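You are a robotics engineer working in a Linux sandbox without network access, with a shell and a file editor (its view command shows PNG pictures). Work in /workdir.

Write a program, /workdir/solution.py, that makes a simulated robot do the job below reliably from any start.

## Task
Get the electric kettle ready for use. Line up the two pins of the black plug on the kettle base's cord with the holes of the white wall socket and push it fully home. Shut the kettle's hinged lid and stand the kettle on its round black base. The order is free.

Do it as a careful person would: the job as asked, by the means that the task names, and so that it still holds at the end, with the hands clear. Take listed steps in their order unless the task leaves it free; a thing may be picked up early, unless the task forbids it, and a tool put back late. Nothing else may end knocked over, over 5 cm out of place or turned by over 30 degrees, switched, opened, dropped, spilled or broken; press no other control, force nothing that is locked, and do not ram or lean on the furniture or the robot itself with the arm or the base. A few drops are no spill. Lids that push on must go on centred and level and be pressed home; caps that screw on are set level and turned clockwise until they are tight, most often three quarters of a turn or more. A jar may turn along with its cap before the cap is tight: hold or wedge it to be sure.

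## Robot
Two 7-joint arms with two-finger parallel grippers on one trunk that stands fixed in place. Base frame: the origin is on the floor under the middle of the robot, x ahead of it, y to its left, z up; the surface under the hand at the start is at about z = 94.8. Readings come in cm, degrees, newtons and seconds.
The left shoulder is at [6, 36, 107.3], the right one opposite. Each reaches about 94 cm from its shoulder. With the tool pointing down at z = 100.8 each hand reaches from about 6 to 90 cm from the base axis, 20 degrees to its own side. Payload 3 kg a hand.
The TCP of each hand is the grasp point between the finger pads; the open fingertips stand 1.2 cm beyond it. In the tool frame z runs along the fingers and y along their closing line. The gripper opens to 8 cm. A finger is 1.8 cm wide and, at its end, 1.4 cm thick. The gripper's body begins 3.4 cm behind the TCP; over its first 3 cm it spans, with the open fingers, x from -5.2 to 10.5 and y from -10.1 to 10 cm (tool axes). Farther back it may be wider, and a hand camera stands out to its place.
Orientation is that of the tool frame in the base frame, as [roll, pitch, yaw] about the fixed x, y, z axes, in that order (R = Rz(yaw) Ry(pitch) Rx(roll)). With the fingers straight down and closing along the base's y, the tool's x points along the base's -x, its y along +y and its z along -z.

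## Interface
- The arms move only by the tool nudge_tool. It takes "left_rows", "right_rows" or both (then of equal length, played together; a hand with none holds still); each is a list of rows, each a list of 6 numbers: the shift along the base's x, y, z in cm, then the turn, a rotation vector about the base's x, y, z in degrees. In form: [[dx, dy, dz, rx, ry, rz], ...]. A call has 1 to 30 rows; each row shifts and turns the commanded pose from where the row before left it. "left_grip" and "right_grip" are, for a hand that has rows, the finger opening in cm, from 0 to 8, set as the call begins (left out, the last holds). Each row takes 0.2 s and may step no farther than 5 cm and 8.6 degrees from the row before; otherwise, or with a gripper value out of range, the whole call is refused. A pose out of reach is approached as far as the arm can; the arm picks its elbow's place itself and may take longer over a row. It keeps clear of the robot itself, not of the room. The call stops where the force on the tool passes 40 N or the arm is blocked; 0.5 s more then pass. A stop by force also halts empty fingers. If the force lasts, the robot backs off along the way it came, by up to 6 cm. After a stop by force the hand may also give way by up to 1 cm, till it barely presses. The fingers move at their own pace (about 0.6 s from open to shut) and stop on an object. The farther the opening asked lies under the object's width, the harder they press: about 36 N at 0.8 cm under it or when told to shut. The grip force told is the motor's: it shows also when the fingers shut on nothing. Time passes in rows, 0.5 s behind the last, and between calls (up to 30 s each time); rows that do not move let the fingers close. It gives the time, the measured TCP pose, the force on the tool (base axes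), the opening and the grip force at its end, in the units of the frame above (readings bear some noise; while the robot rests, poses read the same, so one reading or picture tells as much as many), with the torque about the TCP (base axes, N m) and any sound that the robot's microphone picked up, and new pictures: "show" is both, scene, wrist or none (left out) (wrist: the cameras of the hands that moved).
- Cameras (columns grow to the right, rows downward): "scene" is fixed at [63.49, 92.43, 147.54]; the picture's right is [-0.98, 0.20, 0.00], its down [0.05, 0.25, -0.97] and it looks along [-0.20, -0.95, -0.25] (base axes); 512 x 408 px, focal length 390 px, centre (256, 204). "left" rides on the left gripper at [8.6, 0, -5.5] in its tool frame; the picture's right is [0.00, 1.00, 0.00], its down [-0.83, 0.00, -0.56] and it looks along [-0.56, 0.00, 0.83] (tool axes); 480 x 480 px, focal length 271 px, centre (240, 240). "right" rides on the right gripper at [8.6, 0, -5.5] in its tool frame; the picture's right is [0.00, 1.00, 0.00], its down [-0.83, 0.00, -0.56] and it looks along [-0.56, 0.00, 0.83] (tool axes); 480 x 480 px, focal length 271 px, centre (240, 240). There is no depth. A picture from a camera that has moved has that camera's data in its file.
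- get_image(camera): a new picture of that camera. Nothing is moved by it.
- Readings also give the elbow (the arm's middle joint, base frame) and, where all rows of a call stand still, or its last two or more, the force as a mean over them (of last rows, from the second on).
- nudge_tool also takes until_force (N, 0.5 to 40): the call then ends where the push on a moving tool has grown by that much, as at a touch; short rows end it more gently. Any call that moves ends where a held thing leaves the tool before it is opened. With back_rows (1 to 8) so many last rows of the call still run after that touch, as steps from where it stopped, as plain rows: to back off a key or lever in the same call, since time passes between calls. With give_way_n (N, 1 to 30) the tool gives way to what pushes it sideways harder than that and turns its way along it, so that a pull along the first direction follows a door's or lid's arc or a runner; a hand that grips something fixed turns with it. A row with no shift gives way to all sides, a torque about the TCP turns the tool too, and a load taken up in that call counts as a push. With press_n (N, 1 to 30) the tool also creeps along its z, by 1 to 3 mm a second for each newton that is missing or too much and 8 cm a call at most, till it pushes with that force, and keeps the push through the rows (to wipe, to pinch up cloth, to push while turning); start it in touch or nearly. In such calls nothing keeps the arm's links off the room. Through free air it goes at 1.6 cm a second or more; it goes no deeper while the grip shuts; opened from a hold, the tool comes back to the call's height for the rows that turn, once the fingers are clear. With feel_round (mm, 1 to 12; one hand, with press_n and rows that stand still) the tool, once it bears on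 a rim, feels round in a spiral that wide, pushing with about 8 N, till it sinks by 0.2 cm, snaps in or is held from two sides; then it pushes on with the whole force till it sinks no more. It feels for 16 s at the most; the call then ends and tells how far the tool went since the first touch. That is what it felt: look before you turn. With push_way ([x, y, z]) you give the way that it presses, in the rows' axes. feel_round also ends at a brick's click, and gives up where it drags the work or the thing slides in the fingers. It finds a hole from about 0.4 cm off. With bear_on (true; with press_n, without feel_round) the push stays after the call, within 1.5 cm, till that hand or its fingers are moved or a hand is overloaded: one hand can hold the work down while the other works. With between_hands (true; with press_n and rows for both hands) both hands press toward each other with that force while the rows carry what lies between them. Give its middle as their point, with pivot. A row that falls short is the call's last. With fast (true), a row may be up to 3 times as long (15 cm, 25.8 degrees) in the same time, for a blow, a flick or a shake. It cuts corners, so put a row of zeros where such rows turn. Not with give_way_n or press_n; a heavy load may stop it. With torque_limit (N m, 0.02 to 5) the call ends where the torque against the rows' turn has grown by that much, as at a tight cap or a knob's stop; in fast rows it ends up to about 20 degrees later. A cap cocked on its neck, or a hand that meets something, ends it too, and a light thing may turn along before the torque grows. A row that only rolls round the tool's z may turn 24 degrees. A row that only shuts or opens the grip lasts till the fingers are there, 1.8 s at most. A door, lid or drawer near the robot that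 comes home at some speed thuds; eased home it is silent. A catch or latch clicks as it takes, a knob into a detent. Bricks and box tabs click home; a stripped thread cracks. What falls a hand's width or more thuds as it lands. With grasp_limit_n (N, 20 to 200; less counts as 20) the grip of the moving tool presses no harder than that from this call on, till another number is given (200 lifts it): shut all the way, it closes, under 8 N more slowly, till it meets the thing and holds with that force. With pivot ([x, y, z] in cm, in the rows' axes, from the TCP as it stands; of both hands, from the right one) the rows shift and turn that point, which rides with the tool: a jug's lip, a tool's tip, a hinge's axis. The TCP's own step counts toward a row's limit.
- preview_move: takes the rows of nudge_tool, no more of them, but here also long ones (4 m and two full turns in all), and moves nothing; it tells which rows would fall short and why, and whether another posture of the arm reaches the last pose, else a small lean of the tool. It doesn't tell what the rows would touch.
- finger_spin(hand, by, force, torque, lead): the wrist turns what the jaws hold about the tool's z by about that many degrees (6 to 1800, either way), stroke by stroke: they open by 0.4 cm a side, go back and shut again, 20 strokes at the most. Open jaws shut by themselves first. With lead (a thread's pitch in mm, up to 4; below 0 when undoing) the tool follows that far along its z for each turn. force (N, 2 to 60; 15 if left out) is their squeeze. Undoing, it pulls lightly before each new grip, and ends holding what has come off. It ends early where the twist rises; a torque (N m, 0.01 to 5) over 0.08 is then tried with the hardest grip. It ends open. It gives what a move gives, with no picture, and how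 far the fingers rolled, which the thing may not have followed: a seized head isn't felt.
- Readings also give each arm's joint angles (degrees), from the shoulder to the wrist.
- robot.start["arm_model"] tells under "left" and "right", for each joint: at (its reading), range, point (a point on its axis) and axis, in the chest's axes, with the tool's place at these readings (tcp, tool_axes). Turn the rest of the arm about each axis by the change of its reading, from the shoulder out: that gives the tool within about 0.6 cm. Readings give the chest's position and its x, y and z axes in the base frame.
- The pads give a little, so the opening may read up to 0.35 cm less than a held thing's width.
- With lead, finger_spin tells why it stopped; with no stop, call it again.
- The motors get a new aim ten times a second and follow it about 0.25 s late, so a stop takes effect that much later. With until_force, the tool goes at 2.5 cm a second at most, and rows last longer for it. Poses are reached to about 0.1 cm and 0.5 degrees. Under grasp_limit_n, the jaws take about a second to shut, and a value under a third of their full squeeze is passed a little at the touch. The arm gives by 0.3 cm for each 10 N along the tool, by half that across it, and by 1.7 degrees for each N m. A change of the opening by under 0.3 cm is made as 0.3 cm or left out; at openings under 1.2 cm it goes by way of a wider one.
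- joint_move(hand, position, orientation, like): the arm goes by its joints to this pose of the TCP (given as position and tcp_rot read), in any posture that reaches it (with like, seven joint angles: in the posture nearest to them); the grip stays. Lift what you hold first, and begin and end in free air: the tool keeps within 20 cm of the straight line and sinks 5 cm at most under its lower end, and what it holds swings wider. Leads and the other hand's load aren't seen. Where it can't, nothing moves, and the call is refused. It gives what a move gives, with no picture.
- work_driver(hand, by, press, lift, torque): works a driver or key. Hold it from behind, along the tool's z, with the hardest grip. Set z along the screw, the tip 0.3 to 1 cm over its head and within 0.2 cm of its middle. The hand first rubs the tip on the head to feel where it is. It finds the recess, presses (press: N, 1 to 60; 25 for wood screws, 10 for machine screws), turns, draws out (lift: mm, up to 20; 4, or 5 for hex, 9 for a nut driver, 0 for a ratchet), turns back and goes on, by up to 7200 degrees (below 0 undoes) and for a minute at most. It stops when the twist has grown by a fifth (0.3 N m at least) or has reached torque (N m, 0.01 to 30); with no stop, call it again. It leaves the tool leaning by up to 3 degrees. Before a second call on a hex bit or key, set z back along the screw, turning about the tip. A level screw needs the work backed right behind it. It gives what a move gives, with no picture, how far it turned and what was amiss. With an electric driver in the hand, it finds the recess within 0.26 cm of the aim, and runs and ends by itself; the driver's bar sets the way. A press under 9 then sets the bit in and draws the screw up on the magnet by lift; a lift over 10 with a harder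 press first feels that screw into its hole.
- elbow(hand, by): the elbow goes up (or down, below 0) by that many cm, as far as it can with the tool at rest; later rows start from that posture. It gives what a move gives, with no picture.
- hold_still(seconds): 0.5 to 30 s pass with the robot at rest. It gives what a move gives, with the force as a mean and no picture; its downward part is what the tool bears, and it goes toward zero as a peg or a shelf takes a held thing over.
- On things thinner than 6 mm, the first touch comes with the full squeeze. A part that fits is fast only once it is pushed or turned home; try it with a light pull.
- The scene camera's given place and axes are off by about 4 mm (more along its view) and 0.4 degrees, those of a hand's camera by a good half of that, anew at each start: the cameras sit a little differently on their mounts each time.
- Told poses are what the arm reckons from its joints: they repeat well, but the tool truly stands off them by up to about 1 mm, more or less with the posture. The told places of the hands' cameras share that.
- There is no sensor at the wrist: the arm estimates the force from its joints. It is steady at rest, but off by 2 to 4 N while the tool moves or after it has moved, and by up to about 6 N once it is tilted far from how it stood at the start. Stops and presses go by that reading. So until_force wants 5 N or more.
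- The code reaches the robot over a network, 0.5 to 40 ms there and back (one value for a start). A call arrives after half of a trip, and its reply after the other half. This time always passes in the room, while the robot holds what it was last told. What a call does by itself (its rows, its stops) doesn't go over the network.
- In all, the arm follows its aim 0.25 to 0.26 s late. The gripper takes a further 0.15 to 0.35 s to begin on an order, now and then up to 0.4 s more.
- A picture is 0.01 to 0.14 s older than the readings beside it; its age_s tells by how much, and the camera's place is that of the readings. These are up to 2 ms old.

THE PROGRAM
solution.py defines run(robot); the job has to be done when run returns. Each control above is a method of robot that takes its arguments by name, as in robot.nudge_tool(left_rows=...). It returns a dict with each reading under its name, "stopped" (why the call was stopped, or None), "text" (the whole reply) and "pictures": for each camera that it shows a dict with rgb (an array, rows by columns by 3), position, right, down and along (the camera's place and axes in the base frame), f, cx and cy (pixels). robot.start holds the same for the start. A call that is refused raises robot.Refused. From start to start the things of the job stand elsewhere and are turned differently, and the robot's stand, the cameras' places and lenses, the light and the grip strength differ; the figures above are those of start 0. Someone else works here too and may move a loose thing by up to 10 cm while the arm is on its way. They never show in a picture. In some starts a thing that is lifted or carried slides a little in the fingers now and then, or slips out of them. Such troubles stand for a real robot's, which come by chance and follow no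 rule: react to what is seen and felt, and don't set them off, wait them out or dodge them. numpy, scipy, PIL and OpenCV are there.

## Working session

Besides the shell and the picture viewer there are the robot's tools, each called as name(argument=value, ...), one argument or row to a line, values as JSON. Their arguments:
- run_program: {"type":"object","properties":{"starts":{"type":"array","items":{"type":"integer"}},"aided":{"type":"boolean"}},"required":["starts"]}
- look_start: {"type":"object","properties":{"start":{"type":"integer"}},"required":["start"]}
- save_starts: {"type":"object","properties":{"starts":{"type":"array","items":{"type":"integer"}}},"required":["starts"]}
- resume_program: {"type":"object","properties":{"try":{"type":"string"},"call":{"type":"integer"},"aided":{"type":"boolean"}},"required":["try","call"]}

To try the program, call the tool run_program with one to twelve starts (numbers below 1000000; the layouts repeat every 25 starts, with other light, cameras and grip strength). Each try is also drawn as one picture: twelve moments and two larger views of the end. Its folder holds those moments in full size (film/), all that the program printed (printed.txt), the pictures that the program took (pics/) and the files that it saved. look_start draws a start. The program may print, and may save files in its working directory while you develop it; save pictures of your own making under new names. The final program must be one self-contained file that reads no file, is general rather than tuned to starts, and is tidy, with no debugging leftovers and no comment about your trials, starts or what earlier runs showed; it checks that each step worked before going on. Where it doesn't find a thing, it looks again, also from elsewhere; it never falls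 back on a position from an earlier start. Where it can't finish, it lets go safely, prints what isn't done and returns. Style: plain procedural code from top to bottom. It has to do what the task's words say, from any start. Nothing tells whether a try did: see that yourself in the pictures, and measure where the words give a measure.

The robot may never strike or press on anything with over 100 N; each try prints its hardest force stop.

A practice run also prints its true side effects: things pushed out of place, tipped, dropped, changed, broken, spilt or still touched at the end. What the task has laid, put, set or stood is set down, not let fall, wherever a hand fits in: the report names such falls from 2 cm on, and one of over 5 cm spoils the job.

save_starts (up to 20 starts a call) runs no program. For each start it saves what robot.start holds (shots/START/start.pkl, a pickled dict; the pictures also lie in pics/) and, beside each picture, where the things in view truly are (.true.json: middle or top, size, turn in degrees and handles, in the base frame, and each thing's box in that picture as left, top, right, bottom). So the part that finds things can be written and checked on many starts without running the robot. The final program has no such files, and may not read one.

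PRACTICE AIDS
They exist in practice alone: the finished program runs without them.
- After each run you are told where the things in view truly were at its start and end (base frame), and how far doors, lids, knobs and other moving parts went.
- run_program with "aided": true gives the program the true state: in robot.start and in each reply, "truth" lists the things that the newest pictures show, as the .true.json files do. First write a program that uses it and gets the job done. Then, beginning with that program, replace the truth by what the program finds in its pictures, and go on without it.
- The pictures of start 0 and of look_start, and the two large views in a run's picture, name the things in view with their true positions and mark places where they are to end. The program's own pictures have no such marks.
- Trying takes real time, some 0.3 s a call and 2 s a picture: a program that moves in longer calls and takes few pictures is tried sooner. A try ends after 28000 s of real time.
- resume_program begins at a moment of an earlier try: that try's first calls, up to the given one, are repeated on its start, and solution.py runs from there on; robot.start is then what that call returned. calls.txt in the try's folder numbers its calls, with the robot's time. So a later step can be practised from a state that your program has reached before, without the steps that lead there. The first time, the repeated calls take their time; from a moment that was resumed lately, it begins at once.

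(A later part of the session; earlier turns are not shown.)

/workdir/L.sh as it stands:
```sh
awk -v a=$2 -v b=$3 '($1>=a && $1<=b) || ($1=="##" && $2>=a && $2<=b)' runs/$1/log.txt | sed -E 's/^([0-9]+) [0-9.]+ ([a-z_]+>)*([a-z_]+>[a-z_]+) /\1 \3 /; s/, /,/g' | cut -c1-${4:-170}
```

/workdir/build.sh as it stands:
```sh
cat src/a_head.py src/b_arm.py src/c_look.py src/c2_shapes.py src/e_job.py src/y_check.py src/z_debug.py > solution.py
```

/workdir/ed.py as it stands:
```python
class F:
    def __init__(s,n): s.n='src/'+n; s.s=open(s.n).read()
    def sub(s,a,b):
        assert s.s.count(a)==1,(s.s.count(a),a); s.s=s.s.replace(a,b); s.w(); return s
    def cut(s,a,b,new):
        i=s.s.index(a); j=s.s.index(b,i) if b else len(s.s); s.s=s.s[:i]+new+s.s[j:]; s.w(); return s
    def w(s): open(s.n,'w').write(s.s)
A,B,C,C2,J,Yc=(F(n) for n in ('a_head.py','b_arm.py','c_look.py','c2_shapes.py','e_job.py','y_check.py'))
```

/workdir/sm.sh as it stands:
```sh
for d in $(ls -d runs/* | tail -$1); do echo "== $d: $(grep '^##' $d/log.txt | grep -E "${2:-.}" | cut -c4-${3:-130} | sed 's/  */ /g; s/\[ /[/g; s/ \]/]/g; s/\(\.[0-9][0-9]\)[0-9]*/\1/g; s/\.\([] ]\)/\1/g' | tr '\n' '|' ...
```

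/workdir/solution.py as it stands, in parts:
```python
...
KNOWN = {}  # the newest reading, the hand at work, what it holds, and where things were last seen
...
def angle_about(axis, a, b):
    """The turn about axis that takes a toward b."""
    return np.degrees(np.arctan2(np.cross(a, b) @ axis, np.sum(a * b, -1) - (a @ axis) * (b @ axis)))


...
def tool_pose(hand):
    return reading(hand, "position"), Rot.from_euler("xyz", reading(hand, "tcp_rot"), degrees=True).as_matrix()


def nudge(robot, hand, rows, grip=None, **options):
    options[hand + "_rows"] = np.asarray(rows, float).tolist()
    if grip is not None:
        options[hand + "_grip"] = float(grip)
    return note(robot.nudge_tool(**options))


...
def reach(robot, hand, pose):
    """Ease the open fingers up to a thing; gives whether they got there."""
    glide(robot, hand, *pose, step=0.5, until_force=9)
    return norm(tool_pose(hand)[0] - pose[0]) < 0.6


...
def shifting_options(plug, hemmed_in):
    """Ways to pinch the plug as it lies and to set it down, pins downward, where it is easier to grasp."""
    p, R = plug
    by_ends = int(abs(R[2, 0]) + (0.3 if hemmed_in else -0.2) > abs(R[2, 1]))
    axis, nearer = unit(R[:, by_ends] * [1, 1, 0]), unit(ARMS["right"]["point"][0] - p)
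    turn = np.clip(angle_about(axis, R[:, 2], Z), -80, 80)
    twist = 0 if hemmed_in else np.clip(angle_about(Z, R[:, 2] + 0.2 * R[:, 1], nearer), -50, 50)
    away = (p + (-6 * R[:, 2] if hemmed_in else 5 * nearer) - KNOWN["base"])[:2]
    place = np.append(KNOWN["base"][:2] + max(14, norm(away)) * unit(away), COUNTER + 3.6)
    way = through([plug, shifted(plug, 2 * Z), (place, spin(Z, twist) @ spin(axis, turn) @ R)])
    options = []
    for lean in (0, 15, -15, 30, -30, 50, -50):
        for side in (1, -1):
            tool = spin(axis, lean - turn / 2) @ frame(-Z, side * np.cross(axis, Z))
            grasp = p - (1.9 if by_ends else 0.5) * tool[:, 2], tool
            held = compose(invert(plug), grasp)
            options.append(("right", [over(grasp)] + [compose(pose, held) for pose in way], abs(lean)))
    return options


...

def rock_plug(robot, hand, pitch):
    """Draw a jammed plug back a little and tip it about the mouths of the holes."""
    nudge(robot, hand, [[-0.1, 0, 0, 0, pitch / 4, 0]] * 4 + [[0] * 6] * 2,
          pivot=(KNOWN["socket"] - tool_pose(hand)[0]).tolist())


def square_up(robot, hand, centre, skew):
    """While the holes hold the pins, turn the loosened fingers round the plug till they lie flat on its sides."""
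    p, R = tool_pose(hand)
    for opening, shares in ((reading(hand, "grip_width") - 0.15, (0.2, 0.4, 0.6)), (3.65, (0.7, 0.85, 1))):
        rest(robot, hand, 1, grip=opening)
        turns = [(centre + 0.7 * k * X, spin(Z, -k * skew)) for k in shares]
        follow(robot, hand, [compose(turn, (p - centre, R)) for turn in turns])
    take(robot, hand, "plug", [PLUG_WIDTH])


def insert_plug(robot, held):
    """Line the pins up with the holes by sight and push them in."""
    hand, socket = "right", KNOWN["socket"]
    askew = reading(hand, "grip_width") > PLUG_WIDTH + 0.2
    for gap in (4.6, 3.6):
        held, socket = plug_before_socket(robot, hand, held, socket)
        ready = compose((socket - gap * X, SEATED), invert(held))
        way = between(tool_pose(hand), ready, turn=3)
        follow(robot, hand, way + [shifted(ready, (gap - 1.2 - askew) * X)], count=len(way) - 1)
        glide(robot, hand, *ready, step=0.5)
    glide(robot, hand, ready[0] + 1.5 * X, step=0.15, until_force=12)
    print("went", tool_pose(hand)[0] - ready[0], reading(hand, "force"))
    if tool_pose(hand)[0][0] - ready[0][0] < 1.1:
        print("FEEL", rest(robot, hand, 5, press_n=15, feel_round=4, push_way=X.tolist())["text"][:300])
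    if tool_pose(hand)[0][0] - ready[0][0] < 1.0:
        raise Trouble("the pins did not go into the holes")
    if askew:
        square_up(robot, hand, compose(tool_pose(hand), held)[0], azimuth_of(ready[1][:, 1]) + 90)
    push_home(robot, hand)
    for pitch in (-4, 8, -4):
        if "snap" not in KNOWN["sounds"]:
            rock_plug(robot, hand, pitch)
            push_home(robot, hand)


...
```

```bash
cd /workdir && cat > /tmp/e.py <<'EOF'
from ed import *
J.cut('def rock_plug','def square_up','''def rock_plug(robot, hand, pitches):
    """Ease off a jammed plug and tip it about the mouths of the holes; their walls straighten it in the fingers."""
    rows = [[-0.2, 0, 0, 0, 0, 0]] * 2 + [[0, 0, 0, 0, pitch / 4, 0] for pitch in np.repeat(pitches, 4)]
    nudge(robot, hand, rows + [[0] * 6] * 2, pivot=(KNOWN["socket"] - tool_pose(hand)[0]).tolist())


''')
J.sub('for pitch in (-4, 8, -4):','for pitches in ([-4], [8, -4], [8, -4]):').sub('rock_plug(robot, hand, pitch)','rock_plug(robot, hand, pitches)')
J.sub('''    twist = 0 if hemmed_in else np.clip(angle_about(Z, R[:, 2] + 0.2 * R[:, 1], nearer), -50, 50)
    away = (p + (-6 * R[:, 2] if hemmed_in else 5 * nearer) - KNOWN["base"])[:2]
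''','''    if hemmed_in:
        to_lane = (KNOWN["socket"] + [-20, 2, 0] - p) * [1, 1, 0]
        twist, shift = 0, to_lane * min(1, 10 / norm(to_lane)) - 4 * R[:, 2]
    else:
        twist, shift = np.clip(angle_about(Z, R[:, 2] + 0.2 * R[:, 1], nearer), -50, 50), 5 * nearer
    away = (p + shift - KNOWN["base"])[:2]
''')
EOF
PYTHONPATH=. python /tmp/e.py && cat > force.py <<'EOF'
_att=attempt
def attempt(robot,step,tries):
    if step.__name__ in ('stand_kettle','keep_lid_shut','stand_back'): return None
    return _att(robot,step,3)
_pick=pick_plug; _N=[0]
def pick_plug(*a):
    _N[0]+=1
    return _N[0]>1 and _pick(*a)
EOF
sh build.sh && cat force.py >> solution.py
cat > P.sh <<'EOF'
for r in $(ls runs | tail -$1); do echo $r; sh L.sh $r 40 900 300 | grep -E "^##|pick_plug>take|reach.*stopped|set_down|back_off>glide" | sed -E 's/ \[[-0-9,]+\] F/ F/; s/M \[[^]]*\]//; s/ttle\[.*//; s/stopped in row.*plug\[/STOP plug[/; s/stopped in row.*/STOP/; s/  +/ /g; s/(\.[0-9][0-9])[0-9]+/\1/g' | grep -v "plug total" | head -${2:-30}; done
EOF
```

```text
(no output)
```

run_program(
  starts=[424,419,404],
  aided=true,
)

```text
start 424: the program ran to its end; ended at 260 s after 157 calls; force stops 0; side effects: none; picture: runs/033_start424/film.png
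truly, at the start (base frame, cm): kettle plug middle [68.3, -0.6, 96.9], turned -18.0 degrees; wall socket middle [95.2, -21.5, 103.6], turned -90.0 degrees; kettle lid middle [31.0, -2.4, 120.4], turned to 81.8 degrees (shut 0.0, open 82.0); kettle middle [32.1, -4.2, 104.6], turned 119.0 degrees; kettle base top [83.7, -4.8, 96.5], turned 94.0 degrees
truly, at the end (base frame, cm): kettle plug middle [93.7, -21.5, 103.6], turned -90.0 degrees; wall socket middle [95.2, -21.5, 103.6], turned -90.0 degrees; kettle lid middle [33.4, -6.7, 114.7], turned to -0.0 degrees (shut 0.0, open 82.0); kettle middle [32.1, -4.2, 104.6], turned 119.0 degrees; kettle base top [86.0, -12.0, 96.5], turned -164.0 degrees; kettle base cord middle [86.4, -22.7, 97.2]; teacup middle [102.0, -14.5, 113.1], turned -50.0 degrees; kettle base middle [86.0, -12.0, 95.9], turned -164.0 degrees; teacup middle [102.0, -27.0, 113.1], turned -40.0 degrees; teacup middle [102.0, -2.0, 113.1], turned -60.0 degrees; kitchen scale middle [80.0, -35.0, 95.7], turned -90.0 degrees; tumbler middle [113.0, -20.0, 114.6], turned -90.0 degrees; tumbler middle [113.0, -10.5, 114.6], turned -90.0 degrees; dish cloth middle [58.2, -27.2, 94.9], its own corners [[47.8, -16.3, 95.1], [47.2, -37.0, 94.9], [68.1, -37.7, 94.9], [68.6, -17.0, 94.9]], 100% lying open; funnel middle [85.0, 13.0, 101.0], turned -90.0 degrees; breaded croquette middle [56.5, -3.0, 96.2]
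truly, parts that move: kettle lid turns from 0 (shut) to 82 (open) degrees: 81.8 at the start, -0 to 81.8 on the way, -0 at the end; kettle switch turns from 0 (shut) to 14 (open) degrees: 0 at the start, 0 to 0 on the way, 0 at the end; soap pump slides from 0 (shut) to 14 (open) mm: -0 at the start, -0 to -0 on the way, -0 at the end; light switch rocker turns from -7 (shut) to 7 (open) degrees: 7 at the start, 7 to 7 on the way, 7 at the end; kitchen scale tare button slides from 0 (shut) to 2 (open) mm: -0 at the start, -0 to -0 on the way, -0 at the end

start 419: the program ran to its end; ended at 276 s after 157 calls; force stops 0; side effects: none; picture: runs/033_start419/film.png
truly, at the start (base frame, cm): kettle plug middle [78.0, -28.1, 96.8], turned 43.0 degrees; wall socket middle [100.2, -26.5, 103.6], turned -90.0 degrees; kettle lid middle [35.0, 12.3, 120.4], turned to 81.8 degrees (shut 0.0, open 82.0); kettle middle [36.0, 10.3, 104.6], turned 115.0 degrees; kettle base top [85.1, -10.6, 96.5], turned -94.0 degrees; kettle switch middle [43.7, 16.6, 97.0], turned to 0.0 degrees (shut 0.0, open 14.0); breaded croquette middle [60.7, 8.0, 96.2]; side plate middle [61.5, 25.0, 95.8], turned -90.0 degrees; breaded croquette middle [61.6, 2.6, 96.2]; steel pan middle [61.5, 0.0, 96.8], turned -90.0 degrees
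truly, at the end (base frame, cm): kettle plug middle [98.7, -26.5, 103.6], turned -91.0 degrees; wall socket middle [100.2, -26.5, 103.6], turned -90.0 degrees; kettle lid middle [37.1, 7.8, 114.7], turned to -0.0 degrees (shut 0.0, open 82.0); kettle middle [36.0, 10.3, 104.6], turned 115.0 degrees; kettle base top [86.0, -9.1, 96.5], turned -78.0 degrees; kettle base cord middle [96.6, -22.0, 97.0]; teacup middle [107.0, -19.5, 113.1], turned -50.0 degrees; teacup middle [107.0, -32.0, 113.1], turned -40.0 degrees; kettle base middle [86.0, -9.1, 95.9], turned -78.0 degrees; kitchen scale middle [85.0, -40.0, 95.7], turned -90.0 degrees; teacup middle [107.0, -7.0, 113.1], turned -60.0 degrees; tumbler middle [118.0, -25.0, 114.6], turned -90.0 degrees; kitchen scale tare button middle [76.4, -45.5, 96.7], slid to -0.0 (shut 0.0, open 0.2); tumbler middle [118.0, -15.5, 114.6], turned -90.0 degrees; dish cloth middle [63.2, -32.2, 94.9], its own corners [[52.8, -21.4, 95.1], [52.2, -42.0, 94.9], [73.1, -42.7, 94.9], [73.6, -22.0, 94.9]], 100% lying open; tumbler middle [118.0, -6.0, 114.6], turned -90.0 degrees
truly, parts that move: kettle lid turns from 0 (shut) to 82 (open) degrees: 81.8 at the start, -0 to 81.8 on the way, -0 at the end; kettle switch turns from 0 (shut) to 14 (open) degrees: 0 at the start, 0 to 0 on the way, 0 at the end; kitchen scale tare button slides from 0 (shut) to 2 (open) mm: -0 at the start, -0 to -0 on the way, -0 at the end

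start 404: the program ran to its end; ended at 242 s after 145 calls; force stops 0; side effects: none; picture: runs/033_start404/film.png
truly, at the start (base frame, cm): kettle plug middle [70.0, -6.6, 96.9], turned -18.0 degrees; wall socket middle [95.2, -21.5, 103.6], turned -90.0 degrees; kettle lid middle [28.4, 4.8, 120.4], turned to 81.8 degrees (shut 0.0, open 82.0); kettle middle [28.1, 7.0, 104.6], turned -84.0 degrees; kettle base top [84.4, -4.6, 96.5], turned 178.0 degrees
truly, at the end (base frame, cm): kettle plug middle [93.8, -21.5, 103.6], turned -90.0 degrees; wall socket middle [95.2, -21.5, 103.6], turned -90.0 degrees; kettle lid middle [27.8, 9.8, 114.7], turned to -0.0 degrees (shut 0.0, open 82.0); kettle middle [28.1, 7.0, 104.6], turned -84.0 degrees; kettle base top [86.0, -5.5, 96.5], turned -102.0 degrees; kettle base cord middle [92.3, -17.5, 98.2]; teacup middle [102.0, -14.5, 113.1], turned -50.0 degrees; teacup middle [102.0, -27.0, 113.1], turned -40.0 degrees; kettle base middle [86.0, -5.5, 95.9], turned -102.0 degrees; teacup middle [102.0, -2.0, 113.1], turned -60.0 degrees; kitchen scale middle [80.0, -35.0, 95.7], turned -90.0 degrees; tumbler middle [113.0, -20.0, 114.6], turned -90.0 degrees; tumbler middle [113.0, -10.5, 114.6], turned -90.0 degrees; dish cloth middle [58.2, -27.2, 94.9], its own corners [[47.8, -16.4, 95.1], [47.2, -37.0, 94.9], [68.1, -37.7, 94.9], [68.6, -17.0, 94.9]], 100% lying open; funnel middle [85.0, 13.0, 101.0], turned -90.0 degrees; breaded croquette middle [56.5, -3.0, 96.2]
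truly, parts that move: kettle lid turns from 0 (shut) to 82 (open) degrees: 81.8 at the start, -0 to 81.8 on the way, -0 at the end; kettle switch turns from 0 (shut) to 14 (open) degrees: 0 at the start, 0 to 0 on the way, 0 at the end; light switch rocker turns from -7 (shut) to 7 (open) degrees: 7 at the start, 7 to 7 on the way, 7 at the end; kitchen scale tare button slides from 0 (shut) to 2 (open) mm: -0 at the start, -0 to -0 on the way, -0 at the end
```

```bash
cd /workdir && sh P.sh 3
```

```text
033_start404
## 66 E plug 1.00 [-0. -0.2 0.1] [ 2. 2. -0.] 3
72 pick_plug>take r [70.0,-6.79,99.79] F [-1.1,-1.2,0.3] w 3.92 plug[70.0,-6.6,96.9]/-18.0/4 
76 set_down>glide r [72.91,-16.09,99.81] F [0.3,1.7,1.8] w 3.92 STOP plug[73.0,-15.9,97.0]/-18.0/4 
78 back_off>glide r [72.76,-16.21,108.75] F [0.6,0.5,1.2] w 5.11 plug[72.6,-15.0,96.9]/-7.0/1 
## 95 E plug 0.95 [-0. -0.1 0. ] [-5. -1. -1.] 1
102 pick_plug>take r [72.65,-14.91,98.41] F [0.0,-0.2,3.2] w 3.55 plug[72.6,-15.0,96.9]/-8.0/1 
## 125 E inhand [ 0. -0. -0.1] [ 0. -3. -0.] 93
## 127 E inhand [ 0. 0. -0.1] [ 0. -0. 0.] 90
## 129 went [ 1.38 0.05 -0.09] [-6.8 -5.1 -1.2]
## 135 pushed snap [-17.7 -4.9 0.3]
## 145 plug_gap 0.92 [-0.1 0. -0.05] [0.2 1.04 0.18]
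033_start419
## 62 E plug 0.94 [-0.4 -0.9 -0.5] [ 20. -53. 9.] 58
69 pick_plug>take r [76.96,-30.15,98.61] F [0.1,-1.6,1.5] w 3.96 plug[77.9,-28.1,96.8]/55.0/60 
75 set_down>glide r [79.49,-23.08,99.88] F [-0.8,0.5,-0.6] w 3.94 STOP plug[79.2,-23.1,97.0]/57.0/7 
77 back_off>glide r [79.73,-22.44,104.65] F [-0.8,0.8,-0.1] w 5.15 plug[80.0,-23.8,96.8]/30.0/57 
## 96 E plug 0.98 [-0.4 -0.7 -0.4] [ 21. -52. 10.] 57
103 pick_plug>take r [79.49,-24.9,98.1] F [0.0,1.1,1.6] w 4.23 plug[79.9,-23.8,96.8]/30.0/57 
## 125 E inhand [ 0. -0. -0.] [ 0. -2. -2.] 90
## 127 E inhand [ 0. 0. -0.] [ 1. -0. -1.] 87
## 129 went [ 1.01 -0.01 0.04] [ 1.8 -0.1 1.6]
## 130 FEEL clock: 237.2
## 146 pushed snap [-34.8 -1. 4.3]
## 157 plug_gap 0.91 [-0.02 -0.09 -0.06] [ 0.09 0.78 -1. ]
033_start424
## 65 E plug 0.72 [-0.1 0.2 0. ] [-2. 3. -0.] 1
71 pick_plug>take r [68.22,-0.51,99.77] F [1.2,-1.9,1.8] w 3.92 plug[68.3,-0.5,96.9]/-18.0/3 
76 set_down>glide r [70.7,-10.15,99.81] F [1.2,-0.3,0.2] w 3.92 STOP plug[70.9,-10.2,97.0]/-19.0/4 
78 back_off>glide r [70.59,-10.12,108.76] F [0.6,-0.6,-0.4] w 5.11 plug[69.8,-10.4,96.9]/0.0/16 
## 95 E plug 0.91 [-0.1 -0.1 -0.1] [13. 4. 0.] 16
102 pick_plug>take r [69.62,-10.62,98.2] F [0.2,1.3,0.6] w 3.56 plug[69.6,-10.8,96.7]/1.0/34 
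## 125 plug_before_socket 0.52 0.99 [ 0.21 0.09 -0.31]
## 125 E inhand [-0.1 -0.1 -0.2] [ -0. -14. -0.] 110
## 131 E inhand [-0.1 -0. 0. ] [-0. -8. -1.] 96
## 135 went [1.11 0.02 0.15] [-8. 1.4 2.2]
## 142 pushed [-35.4 -1.7 0.3]
## 148 pushed snap [-18.1 -1.6 2.7]
## 157 plug_gap 0.92 [ 0.01 -0. -0.01] [0.12 0.81 0.59]
```

```bash
cd /workdir && sh build.sh
```

```text
(no output)
```

run_program(
  starts=[524,549,574,520,545,500,508,519],
)

```text
start 524: the program ran to its end; ended at 426 s after 264 calls; force stops 0; side effects: none; picture: runs/034_start524/film.png
truly, at the start (base frame, cm): kettle plug middle [68.3, -0.6, 96.9], turned -18.0 degrees; wall socket middle [95.2, -21.5, 103.6], turned -90.0 degrees; kettle lid middle [31.0, -2.4, 120.4], turned to 81.8 degrees (shut 0.0, open 82.0); kettle middle [32.1, -4.2, 104.6], turned 119.0 degrees; kettle base top [83.7, -4.8, 96.5], turned 94.0 degrees; breaded croquette middle [55.7, 13.0, 96.2]; kettle switch middle [39.4, 2.5, 97.0], turned to 0.0 degrees (shut 0.0, open 14.0); breaded croquette middle [56.6, 7.7, 96.2]; steel pan middle [56.5, 5.0, 96.8], turned -90.0 degrees; breaded croquette middle [57.4, 2.4, 96.2]; side plate middle [56.5, 30.0, 95.8], turned -90.0 degrees
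truly, at the end (base frame, cm): kettle plug middle [93.8, -21.5, 103.6], turned -90.0 degrees; wall socket middle [95.2, -21.5, 103.6], turned -90.0 degrees; kettle lid middle [85.7, -10.9, 116.3], turned to -0.0 degrees (shut 0.0, open 82.0); kettle middle [83.0, -11.4, 106.2], turned -170.0 degrees; dish cloth middle [58.2, -27.2, 94.9], its own corners [[47.8, -16.3, 95.1], [47.2, -37.0, 94.9], [68.1, -37.7, 94.9], [68.6, -17.0, 94.9]], 100% lying open; kitchen scale middle [80.0, -35.0, 95.7], turned -90.0 degrees; light switch rocker middle [93.4, -47.0, 134.3], turned to 7.0 degrees (shut -7.0, open 7.0); kettle base cord middle [90.4, -21.6, 98.2]; teacup middle [102.0, -27.0, 113.1], turned -40.0 degrees; kettle switch middle [78.9, -2.3, 98.6], turned to 0.0 degrees (shut 0.0, open 14.0); kettle base middle [86.0, -10.8, 95.9], turned -137.0 degrees; teacup middle [102.0, -14.5, 113.1], turned -50.0 degrees; breaded croquette middle [56.3, -2.9, 96.2]; breaded croquette middle [57.3, 2.4, 96.2]; teacup middle [102.0, -2.0, 113.1], turned -60.0 degrees; steel pan middle [56.4, 5.0, 96.8], turned -91.0 degrees
truly, parts that move: kettle lid turns from 0 (shut) to 82 (open) degrees: 81.8 at the start, -0 to 81.8 on the way, -0 at the end; kettle switch turns from 0 (shut) to 14 (open) degrees: 0 at the start, 0 to 0 on the way, 0 at the end; soap pump slides from 0 (shut) to 14 (open) mm: -0 at the start, -0 to -0 on the way, -0 at the end; spray bottle trigger turns from 0 (shut) to 20 (open) degrees: -0 at the start, -0 to -0 on the way, -0 at the end; light switch rocker turns from -7 (shut) to 7 (open) degrees: 7 at the start, 7 to 7 on the way, 7 at the end; kitchen scale tare button slides from 0 (shut) to 2 (open) mm: -0 at the start, -0 to -0 on the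 way, -0 at the end

start 549: the program ran to its end; ended at 609 s after 375 calls; force stops 0; side effects: none; picture: runs/034_start549/film.png
truly, at the start (base frame, cm): kettle plug middle [68.3, -0.6, 96.9], turned -19.0 degrees; wall socket middle [95.2, -21.5, 103.6], turned -90.0 degrees; kettle lid middle [31.0, -2.4, 120.4], turned to 81.8 degrees (shut 0.0, open 82.0); kettle middle [32.1, -4.3, 104.6], turned 119.0 degrees; kettle base top [83.7, -4.8, 96.5], turned 94.0 degrees; light switch rocker middle [93.3, -47.0, 134.3], turned to 7.0 degrees (shut -7.0, open 7.0); dish cloth middle [58.2, -27.2, 94.9], its own corners [[47.8, -16.4, 95.1], [47.2, -37.0, 94.9], [68.1, -37.7, 94.9], [68.6, -17.0, 94.9]], 100% lying open; kitchen scale tare button middle [71.4, -40.5, 96.7], slid to -0.0 (shut 0.0, open 0.2)
truly, at the end (base frame, cm): kettle plug middle [93.8, -21.5, 103.6], turned -90.0 degrees; wall socket middle [95.2, -21.5, 103.6], turned -90.0 degrees; kettle lid middle [85.8, -11.9, 116.3], turned to -0.0 degrees (shut 0.0, open 82.0); kettle middle [83.1, -12.4, 106.2], turned -171.0 degrees; light switch rocker middle [93.3, -47.0, 134.3], turned to 7.0 degrees (shut -7.0, open 7.0); teacup middle [102.0, -27.0, 113.1], turned -40.0 degrees; teacup middle [102.0, -14.5, 113.1], turned -50.0 degrees; kettle base cord middle [86.4, -22.8, 97.2]; kitchen scale middle [80.0, -35.0, 95.7], turned -90.0 degrees; kitchen scale tare button middle [71.4, -40.5, 96.7], slid to -0.0 (shut 0.0, open 0.2); kettle switch middle [79.1, -3.2, 98.6], turned to 0.0 degrees (shut 0.0, open 14.0); dish cloth middle [58.2, -27.2, 94.9], its own corners [[47.8, -16.4, 95.1], [47.2, -37.0, 94.9], [68.1, -37.7, 94.9], [68.6, -17.0, 94.9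]], 100% lying open; kettle base middle [86.0, -12.0, 95.9], turned -165.0 degrees; teacup middle [102.0, -2.0, 113.1], turned -60.0 degrees; breaded croquette middle [56.5, -3.0, 96.2]; tumbler middle [113.0, -20.0, 114.6], turned -90.0 degrees
truly, parts that move: kettle lid turns from 0 (shut) to 82 (open) degrees: 81.8 at the start, -0 to 81.8 on the way, -0 at the end; light switch rocker turns from -7 (shut) to 7 (open) degrees: 7 at the start, 7 to 7 on the way, 7 at the end; kitchen scale tare button slides from 0 (shut) to 2 (open) mm: -0 at the start, -0 to -0 on the way, -0 at the end; kettle switch turns from 0 (shut) to 14 (open) degrees: 0 at the start, 0 to 0 on the way, 0 at the end; spray bottle trigger turns from 0 (shut) to 20 (open) degrees: -0 at the start, -0 to -0 on the way, -0 at the end; soap pump slides from 0 (shut) to 14 (open) mm: -0 at the start, -0 to -0 on the way, -0 at the end

start 574: the program ran to its end; ended at 949 s after 494 calls; force stops 0; side effects: none; picture: runs/034_start574/film.png
truly, at the start (base frame, cm): kettle plug middle [68.3, -0.6, 96.9], turned -18.0 degrees; wall socket middle [95.2, -21.5, 103.6], turned -90.0 degrees; kettle lid middle [31.0, -2.4, 120.4], turned to 81.8 degrees (shut 0.0, open 82.0); kettle middle [32.1, -4.2, 104.6], turned 119.0 degrees; kettle base top [83.7, -4.8, 96.5], turned 94.0 degrees; kettle switch middle [39.4, 2.5, 97.0], turned to 0.0 degrees (shut 0.0, open 14.0)
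truly, at the end (base frame, cm): kettle plug middle [68.6, -7.8, 96.7], turned -115.0 degrees; wall socket middle [95.2, -21.5, 103.6], turned -90.0 degrees; kettle lid middle [78.1, -2.3, 116.3], turned to -0.0 degrees (shut 0.0, open 82.0); kettle middle [75.3, -2.7, 106.2], turned -170.0 degrees; dish cloth middle [58.2, -27.2, 94.9], its own corners [[47.8, -16.3, 95.1], [47.2, -37.0, 94.9], [68.1, -37.7, 94.9], [68.6, -17.0, 94.9]], 100% lying open; kitchen scale tare button middle [71.4, -40.5, 96.7], slid to -0.0 (shut 0.0, open 0.2); kitchen scale middle [80.0, -35.0, 95.7], turned -90.0 degrees; kettle base cord middle [65.9, -4.1, 95.6]; teacup middle [102.0, -27.0, 113.1], turned -40.0 degrees; breaded croquette middle [56.2, -3.0, 96.2]; noodle bowl middle [56.5, 50.0, 98.7], turned -90.0 degrees
truly, parts that move: kettle lid turns from 0 (shut) to 82 (open) degrees: 81.8 at the start, -0 to 81.8 on the way, -0 at the end; kettle switch turns from 0 (shut) to 14 (open) degrees: 0 at the start, 0 to 0 on the way, 0 at the end; soap pump slides from 0 (shut) to 14 (open) mm: -0 at the start, -0 to -0 on the way, -0 at the end; spray bottle trigger turns from 0 (shut) to 20 (open) degrees: -0 at the start, -0 to -0 on the way, -0 at the end; kitchen scale tare button slides from 0 (shut) to 2 (open) mm: -0 at the start, -0 to -0 on the way, -0 at the end

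start 520: the program ran to its end; ended at 418 s after 261 calls; force stops 0; side effects: none; picture: runs/034_start520/film.png
truly, at the start (base frame, cm): kettle plug middle [71.7, -30.9, 96.9], turned 12.0 degrees; wall socket middle [95.2, -31.5, 103.6], turned -90.0 degrees; kettle lid middle [33.6, 9.9, 120.4], turned to 81.8 degrees (shut 0.0, open 82.0); kettle middle [32.5, 8.1, 104.6], turned 58.0 degrees; kettle base top [83.3, -17.0, 96.5], turned -169.0 degrees
truly, at the end (base frame, cm): kettle plug middle [93.7, -31.5, 103.6], turned -91.0 degrees; wall socket middle [95.2, -31.5, 103.6], turned -90.0 degrees; kettle lid middle [83.3, -17.3, 116.3], turned to -0.0 degrees (shut 0.0, open 82.0); kettle middle [80.5, -17.8, 106.2], turned -170.0 degrees; kitchen scale tare button middle [71.4, -50.5, 96.7], slid to -0.0 (shut 0.0, open 0.2); dish cloth middle [58.2, -37.2, 94.9], its own corners [[47.8, -26.3, 95.1], [47.2, -47.0, 94.9], [68.1, -47.7, 94.9], [68.6, -27.0, 94.9]], 100% lying open; kitchen scale middle [80.0, -45.0, 95.7], turned -90.0 degrees; kettle base cord middle [86.6, -30.4, 96.8]; teacup middle [102.0, -37.0, 113.1], turned -40.0 degrees; teacup middle [102.0, -24.5, 113.1], turned -50.0 degrees; kettle base middle [83.7, -17.3, 95.9], turned -145.0 degrees; breaded croquette middle [56.5, -13.0, 96.2]; kettle switch middle [76.5, -8.7, 98.6], turned to 0.0 degrees (shut 0.0, open 14.0); breaded croquette middle [57.4, -7.6, 96.2]; teacup middle [102.0, -12.0, 113.1], turned -60.0 degrees; sponge middle [52.0, 59.0, 96.4]
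truly, parts that move: kettle lid turns from 0 (shut) to 82 (open) degrees: 81.8 at the start, -0 to 81.8 on the way, -0 at the end; kettle switch turns from 0 (shut) to 14 (open) degrees: 0 at the start, 0 to 0 on the way, 0 at the end; soap pump slides from 0 (shut) to 14 (open) mm: -0 at the start, -0 to -0 on the way, -0 at the end; spray bottle trigger turns from 0 (shut) to 20 (open) degrees: -0 at the start, -0 to -0 on the way, -0 at the end; kitchen scale tare button slides from 0 (shut) to 2 (open) mm: -0 at the start, -0 to -0 on the way, -0 at the end

start 545: the program ran to its end; ended at 678 s after 421 calls; force stops 0; side effects: none; picture: runs/034_start545/film.png
truly, at the start (base frame, cm): kettle plug middle [71.7, -30.9, 96.9], turned 12.0 degrees; wall socket middle [95.2, -31.5, 103.6], turned -90.0 degrees; kettle lid middle [33.6, 9.9, 120.4], turned to 81.8 degrees (shut 0.0, open 82.0); kettle middle [32.5, 8.0, 104.6], turned 57.0 degrees; kettle base top [83.3, -17.0, 96.5], turned -169.0 degrees; kettle switch middle [41.9, 4.9, 97.0], turned to 0.0 degrees (shut 0.0, open 14.0)
truly, at the end (base frame, cm): kettle plug middle [93.8, -31.5, 103.6], turned -90.0 degrees; wall socket middle [95.2, -31.5, 103.6], turned -90.0 degrees; kettle lid middle [84.0, -17.2, 116.3], turned to -0.0 degrees (shut 0.0, open 82.0); kettle middle [81.3, -17.6, 106.2], turned -170.0 degrees; dish cloth middle [61.8, -36.2, 94.9], its own corners [[52.3, -24.5, 95.1], [50.0, -45.0, 94.9], [70.7, -47.3, 94.9], [73.0, -26.9, 94.9]], 100% lying open; kitchen scale tare button middle [71.4, -50.5, 96.7], slid to -0.0 (shut 0.0, open 0.2); kitchen scale middle [80.0, -45.0, 95.7], turned -90.0 degrees; kettle base cord middle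 [86.6, -30.5, 96.8]; teacup middle [102.0, -37.0, 113.1], turned -40.0 degrees; teacup middle [102.0, -24.5, 113.1], turned -50.0 degrees; kettle base middle [84.2, -17.2, 95.9], turned -148.0 degrees; kettle switch middle [77.2, -8.6, 98.6], turned to 0.0 degrees (shut 0.0, open 14.0); breaded croquette middle [57.4, -7.6, 96.2]; teacup middle [102.0, -12.0, 113.1], turned -60.0 degrees; steel pan middle [56.5, -5.0, 96.8], turned -90.0 degrees
truly, parts that move: kettle lid turns from 0 (shut) to 82 (open) degrees: 81.8 at the start, -0 to 81.8 on the way, -0 at the end; kettle switch turns from 0 (shut) to 14 (open) degrees: 0 at the start, 0 to 0 on the way, 0 at the end; soap pump slides from 0 (shut) to 14 (open) mm: -0 at the start, -0 to -0 on the way, -0 at the end; kitchen scale tare button slides from 0 (shut) to 2 (open) mm: -0 at the start, -0 to -0 on the way, -0 at the end

start 500: the program ran to its end; ended at 350 s after 228 calls; force stops 0; side effects: none; picture: runs/034_start500/film.png
truly, at the start (base frame, cm): kettle plug middle [77.6, -12.7, 96.9], turned -76.0 degrees; wall socket middle [95.2, -16.5, 103.6], turned -90.0 degrees; kettle lid middle [27.4, 22.7, 120.4], turned to 82.0 degrees (shut 0.0, open 82.0); kettle middle [28.8, 21.0, 104.6], turned 129.0 degrees; kettle base top [78.8, -33.0, 98.3], turned 56.0 degrees; kettle switch middle [34.8, 29.0, 97.0], turned to 0.0 degrees (shut 0.0, open 14.0); breaded croquette middle [55.7, 18.0, 96.2]; breaded croquette middle [56.6, 12.7, 96.2]
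truly, at the end (base frame, cm): kettle plug middle [93.8, -16.5, 103.6], turned -90.0 degrees; wall socket middle [95.2, -16.5, 103.6], turned -90.0 degrees; kettle lid middle [81.4, -34.7, 118.1], turned to -0.0 degrees (shut 0.0, open 82.0); kettle middle [78.6, -35.2, 108.0], turned -170.0 degrees; kettle switch middle [74.6, -26.1, 100.4], turned to 0.0 degrees (shut 0.0, open 14.0); teacup middle [102.0, -22.0, 113.1], turned -40.0 degrees; light switch rocker middle [93.4, -42.0, 134.3], turned to 7.0 degrees (shut -7.0, open 7.0); teacup middle [102.0, -9.5, 113.1], turned -50.0 degrees; kitchen scale middle [80.0, -30.0, 95.7], turned -90.0 degrees; dish cloth middle [58.2, -22.2, 94.9], its own corners [[47.8, -11.3, 95.1], [47.2, -32.0, 94.9], [68.1, -32.7, 94.9], [68.6, -12.0, 94.9]], 100% lying open; kettle base cord middle [90.3, -20.5, 97.4]; kitchen scale tare button middle [71.4, -35.5, 96.7], slid to -0.0 (shut 0.0, open 0.2); kettle base middle [81.5, -34.7, 97.7], turned 7.0 degrees; teacup middle [102.0, 3.0, 113.1], turned -60.0 degrees; breaded croquette middle [56.5, 2.0, 96.2]; breaded croquette middle [57.4, 7.4, 96.2]
truly, parts that move: kettle lid turns from 0 (shut) to 82 (open) degrees: 82 at the start, -0 to 82 on the way, -0 at the end; kettle switch turns from 0 (shut) to 14 (open) degrees: 0 at the start, 0 to 0 on the way, 0 at the end; soap pump slides from 0 (shut) to 14 (open) mm: -0 at the start, -0 to -0 on the way, -0 at the end; light switch rocker turns from -7 (shut) to 7 (open) degrees: 7 at the start, 7 to 7 on the way, 7 at the end; kitchen scale tare button slides from 0 (shut) to 2 (open) mm: -0 at the start, -0 to -0 on the way, -0 at the end

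start 508: the program ran to its end; ended at 348 s after 222 calls; force stops 0; side effects: none; picture: runs/034_start508/film.png
truly, at the start (base frame, cm): kettle plug middle [80.5, -21.0, 96.9], turned -103.0 degrees; wall socket middle [95.2, -21.5, 103.6], turned -90.0 degrees; kettle lid middle [30.1, 12.8, 120.4], turned to 81.8 degrees (shut 0.0, open 82.0); kettle middle [31.6, 11.2, 104.6], turned 131.0 degrees; kettle base top [78.0, -5.2, 96.5], turned -90.0 degrees; dish cloth middle [58.2, -27.2, 94.9], its own corners [[47.8, -16.4, 95.1], [47.2, -37.0, 94.9], [68.1, -37.7, 94.9], [68.6, -17.0, 94.9]], 100% lying open
truly, at the end (base frame, cm): kettle plug middle [93.8, -21.5, 103.6], turned -90.0 degrees; wall socket middle [95.2, -21.5, 103.6], turned -90.0 degrees; kettle lid middle [80.2, -4.2, 116.3], turned to -0.0 degrees (shut 0.0, open 82.0); kettle middle [77.5, -4.7, 106.2], turned -170.0 degrees; dish cloth middle [58.2, -27.2, 94.9], its own corners [[47.8, -16.4, 95.1], [47.2, -37.0, 94.9], [68.1, -37.7, 94.9], [68.6, -17.0, 94.9]], 100% lying open; kitchen scale middle [80.0, -35.0, 95.7], turned -90.0 degrees; light switch rocker middle [93.3, -47.0, 134.3], turned to 7.0 degrees (shut -7.0, open 7.0); teacup middle [102.0, -27.0, 113.1], turned -40.0 degrees; teacup middle [102.0, -14.5, 113.1], turned -50.0 degrees; kettle base cord middle [91.7, -15.0, 96.6]; kettle base middle [80.4, -4.0, 95.9], turned -65.0 degrees; breaded croquette middle [56.5, -3.0, 96.2]; kettle switch middle [73.4, 4.4, 98.6], turned to 0.0 degrees (shut 0.0, open 14.0); breaded croquette middle [57.4, 2.4, 96.2]; teacup middle [102.0, -2.0, 113.1], turned -60.0 degrees; steel pan middle [56.5, 5.0, 96.8], turned -90.0 degrees
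truly, parts that move: kettle lid turns from 0 (shut) to 82 (open) degrees: 81.8 at the start, -0 to 81.8 on the way, -0 at the end; kettle switch turns from 0 (shut) to 14 (open) degrees: 0 at the start, 0 to 0 on the way, 0 at the end; spray bottle trigger turns from 0 (shut) to 20 (open) degrees: -0 at the start, -0 to -0 on the way, -0 at the end; light switch rocker turns from -7 (shut) to 7 (open) degrees: 7 at the start, 7 to 7 on the way, 7 at the end; kitchen scale tare button slides from 0 (shut) to 2 (open) mm: -0 at the start, -0 to -0 on the way, -0 at the end

start 519: the program ran to its end; ended at 465 s after 299 calls; force stops 0; side effects: none; picture: runs/034_start519/film.png
truly, at the start (base frame, cm): kettle plug middle [78.0, -28.1, 96.8], turned 43.0 degrees; wall socket middle [100.2, -26.5, 103.6], turned -90.0 degrees; kettle lid middle [35.0, 12.3, 120.4], turned to 81.8 degrees (shut 0.0, open 82.0); kettle middle [36.0, 10.3, 104.6], turned 115.0 degrees; kettle base top [85.1, -10.6, 96.5], turned -94.0 degrees; kettle switch middle [43.7, 16.6, 97.0], turned to 0.0 degrees (shut 0.0, open 14.0)
truly, at the end (base frame, cm): kettle plug middle [98.8, -26.5, 103.6], turned -89.0 degrees; wall socket middle [100.2, -26.5, 103.6], turned -90.0 degrees; kettle lid middle [86.3, -9.4, 116.3], turned to -0.0 degrees (shut 0.0, open 82.0); kettle middle [83.5, -9.8, 106.2], turned -171.0 degrees; kitchen scale tare button middle [76.4, -45.5, 96.7], slid to -0.0 (shut 0.0, open 0.2); dish cloth middle [63.2, -32.2, 94.9], its own corners [[52.8, -21.3, 95.1], [52.2, -42.0, 94.9], [73.1, -42.7, 94.9], [73.6, -22.0, 94.9]], 100% lying open; kitchen scale middle [85.0, -40.0, 95.7], turned -90.0 degrees; teacup middle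 [107.0, -32.0, 113.1], turned -40.0 degrees; kettle base cord middle [96.7, -22.1, 97.0]; teacup middle [107.0, -19.5, 113.1], turned -50.0 degrees; breaded croquette middle [61.5, -8.0, 96.2]; kettle base middle [86.1, -9.2, 95.9], turned -78.0 degrees; kettle switch middle [79.6, -0.6, 98.6], turned to 0.0 degrees (shut 0.0, open 14.0); breaded croquette middle [62.4, -2.6, 96.2]; teacup middle [107.0, -7.0, 113.1], turned -60.0 degrees; steel pan middle [61.5, 0.0, 96.8], turned -90.0 degrees
truly, parts that move: kettle lid turns from 0 (shut) to 82 (open) degrees: 81.8 at the start, -0 to 81.8 on the way, -0 at the end; kettle switch turns from 0 (shut) to 14 (open) degrees: 0 at the start, 0 to 0 on the way, 0 at the end; kitchen scale tare button slides from 0 (shut) to 2 (open) mm: -0 at the start, -0 to -0 on the way, -0 at the end
```

```bash
cd /workdir && sh sm.sh 8 'TROU|CAU|FEEL|pushed|kettle_grasp|Not|before|Trace' 90
```

```text
== runs/034_start500: 97 pushed snap [-16.9 -4.2 -1.8]|
== runs/034_start508: 95 pushed snap [-17.1 -1.4 -1.8]|
== runs/034_start519: 83 TROUBLE plug_in the plug has slipped out of the fingers|158 pushed [-34.3 -0.7 -0.9]|165 pushed snap [-20.4 -1.2 0.3]|
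== runs/034_start520: 105 pushed snap [-22.2 -2.2 -5.8]|141 TROUBLE stand_kettle the kettle is not between the fingers|
== runs/034_start524: 105 pushed snap [-23.3 0 0.5]|140 TROUBLE stand_kettle something is in the fingers' way|
== runs/034_start545: 94 plug_before_socket 0.57 0.99 [0.11 0.02 -0.09]|96 plug_before_socket 0.57 0.99 [0.11 0.02 -0.11]|116 TROUBLE plug_in the right arm cannot follow the way|210 pushed snap [-24.2 -5 -2]|286 TROUBLE stand_kettle the kettle has slipped out of the fingers|333 TROUBLE stand_kettle the kettle has been moved|
== runs/034_start549: 155 pushed [-38.4 -2.7 -2.6]|161 pushed snap [-18.7 1.3 -0.8]|236 TROUBLE stand_kettle the kettle has slipped out of the fingers|271 kettle_grasp 0.43 [8.04 -0.09 17.06] 10.27|274 kettle_grasp 0.34 [8.07 -0.33 17.05] 3.95|275 kettle_grasp 0.31 [8.06 -0.35 17.05] 4.20|275 TROUBLE stand_kettle the kettle is slipping|
== runs/034_start574: 91 plug_before_socket 0.59 0.99 [0.1 -0.07 -0.06]|101 FEEL clock: 183.9|116 TROUBLE plug_in the pins did not go into the holes|174 TROUBLE plug_in the plug is not to be seen|237 TROUBLE plug_in the plug is not to be seen|290 TROUBLE plug_in the plug is not to be seen|346 TROUBLE plug_in the plug is not to be seen|348 Not done: plugging in (the plug is not to be seen).|460 TROUBLE stand_back the plug is not to be seen in the socket|468 TROUBLE stand_back the plug is not to be seen in the socket|476 TROUBLE stand_back the plug is not to be seen in the socket|484 TROUBLE stand_back the plug is not to be seen in the socket|492 TROUBLE stand_back the plug is not to be seen in the socket|494 Not done: keeping the plug in (the plug is not to be seen in the socket).|
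```

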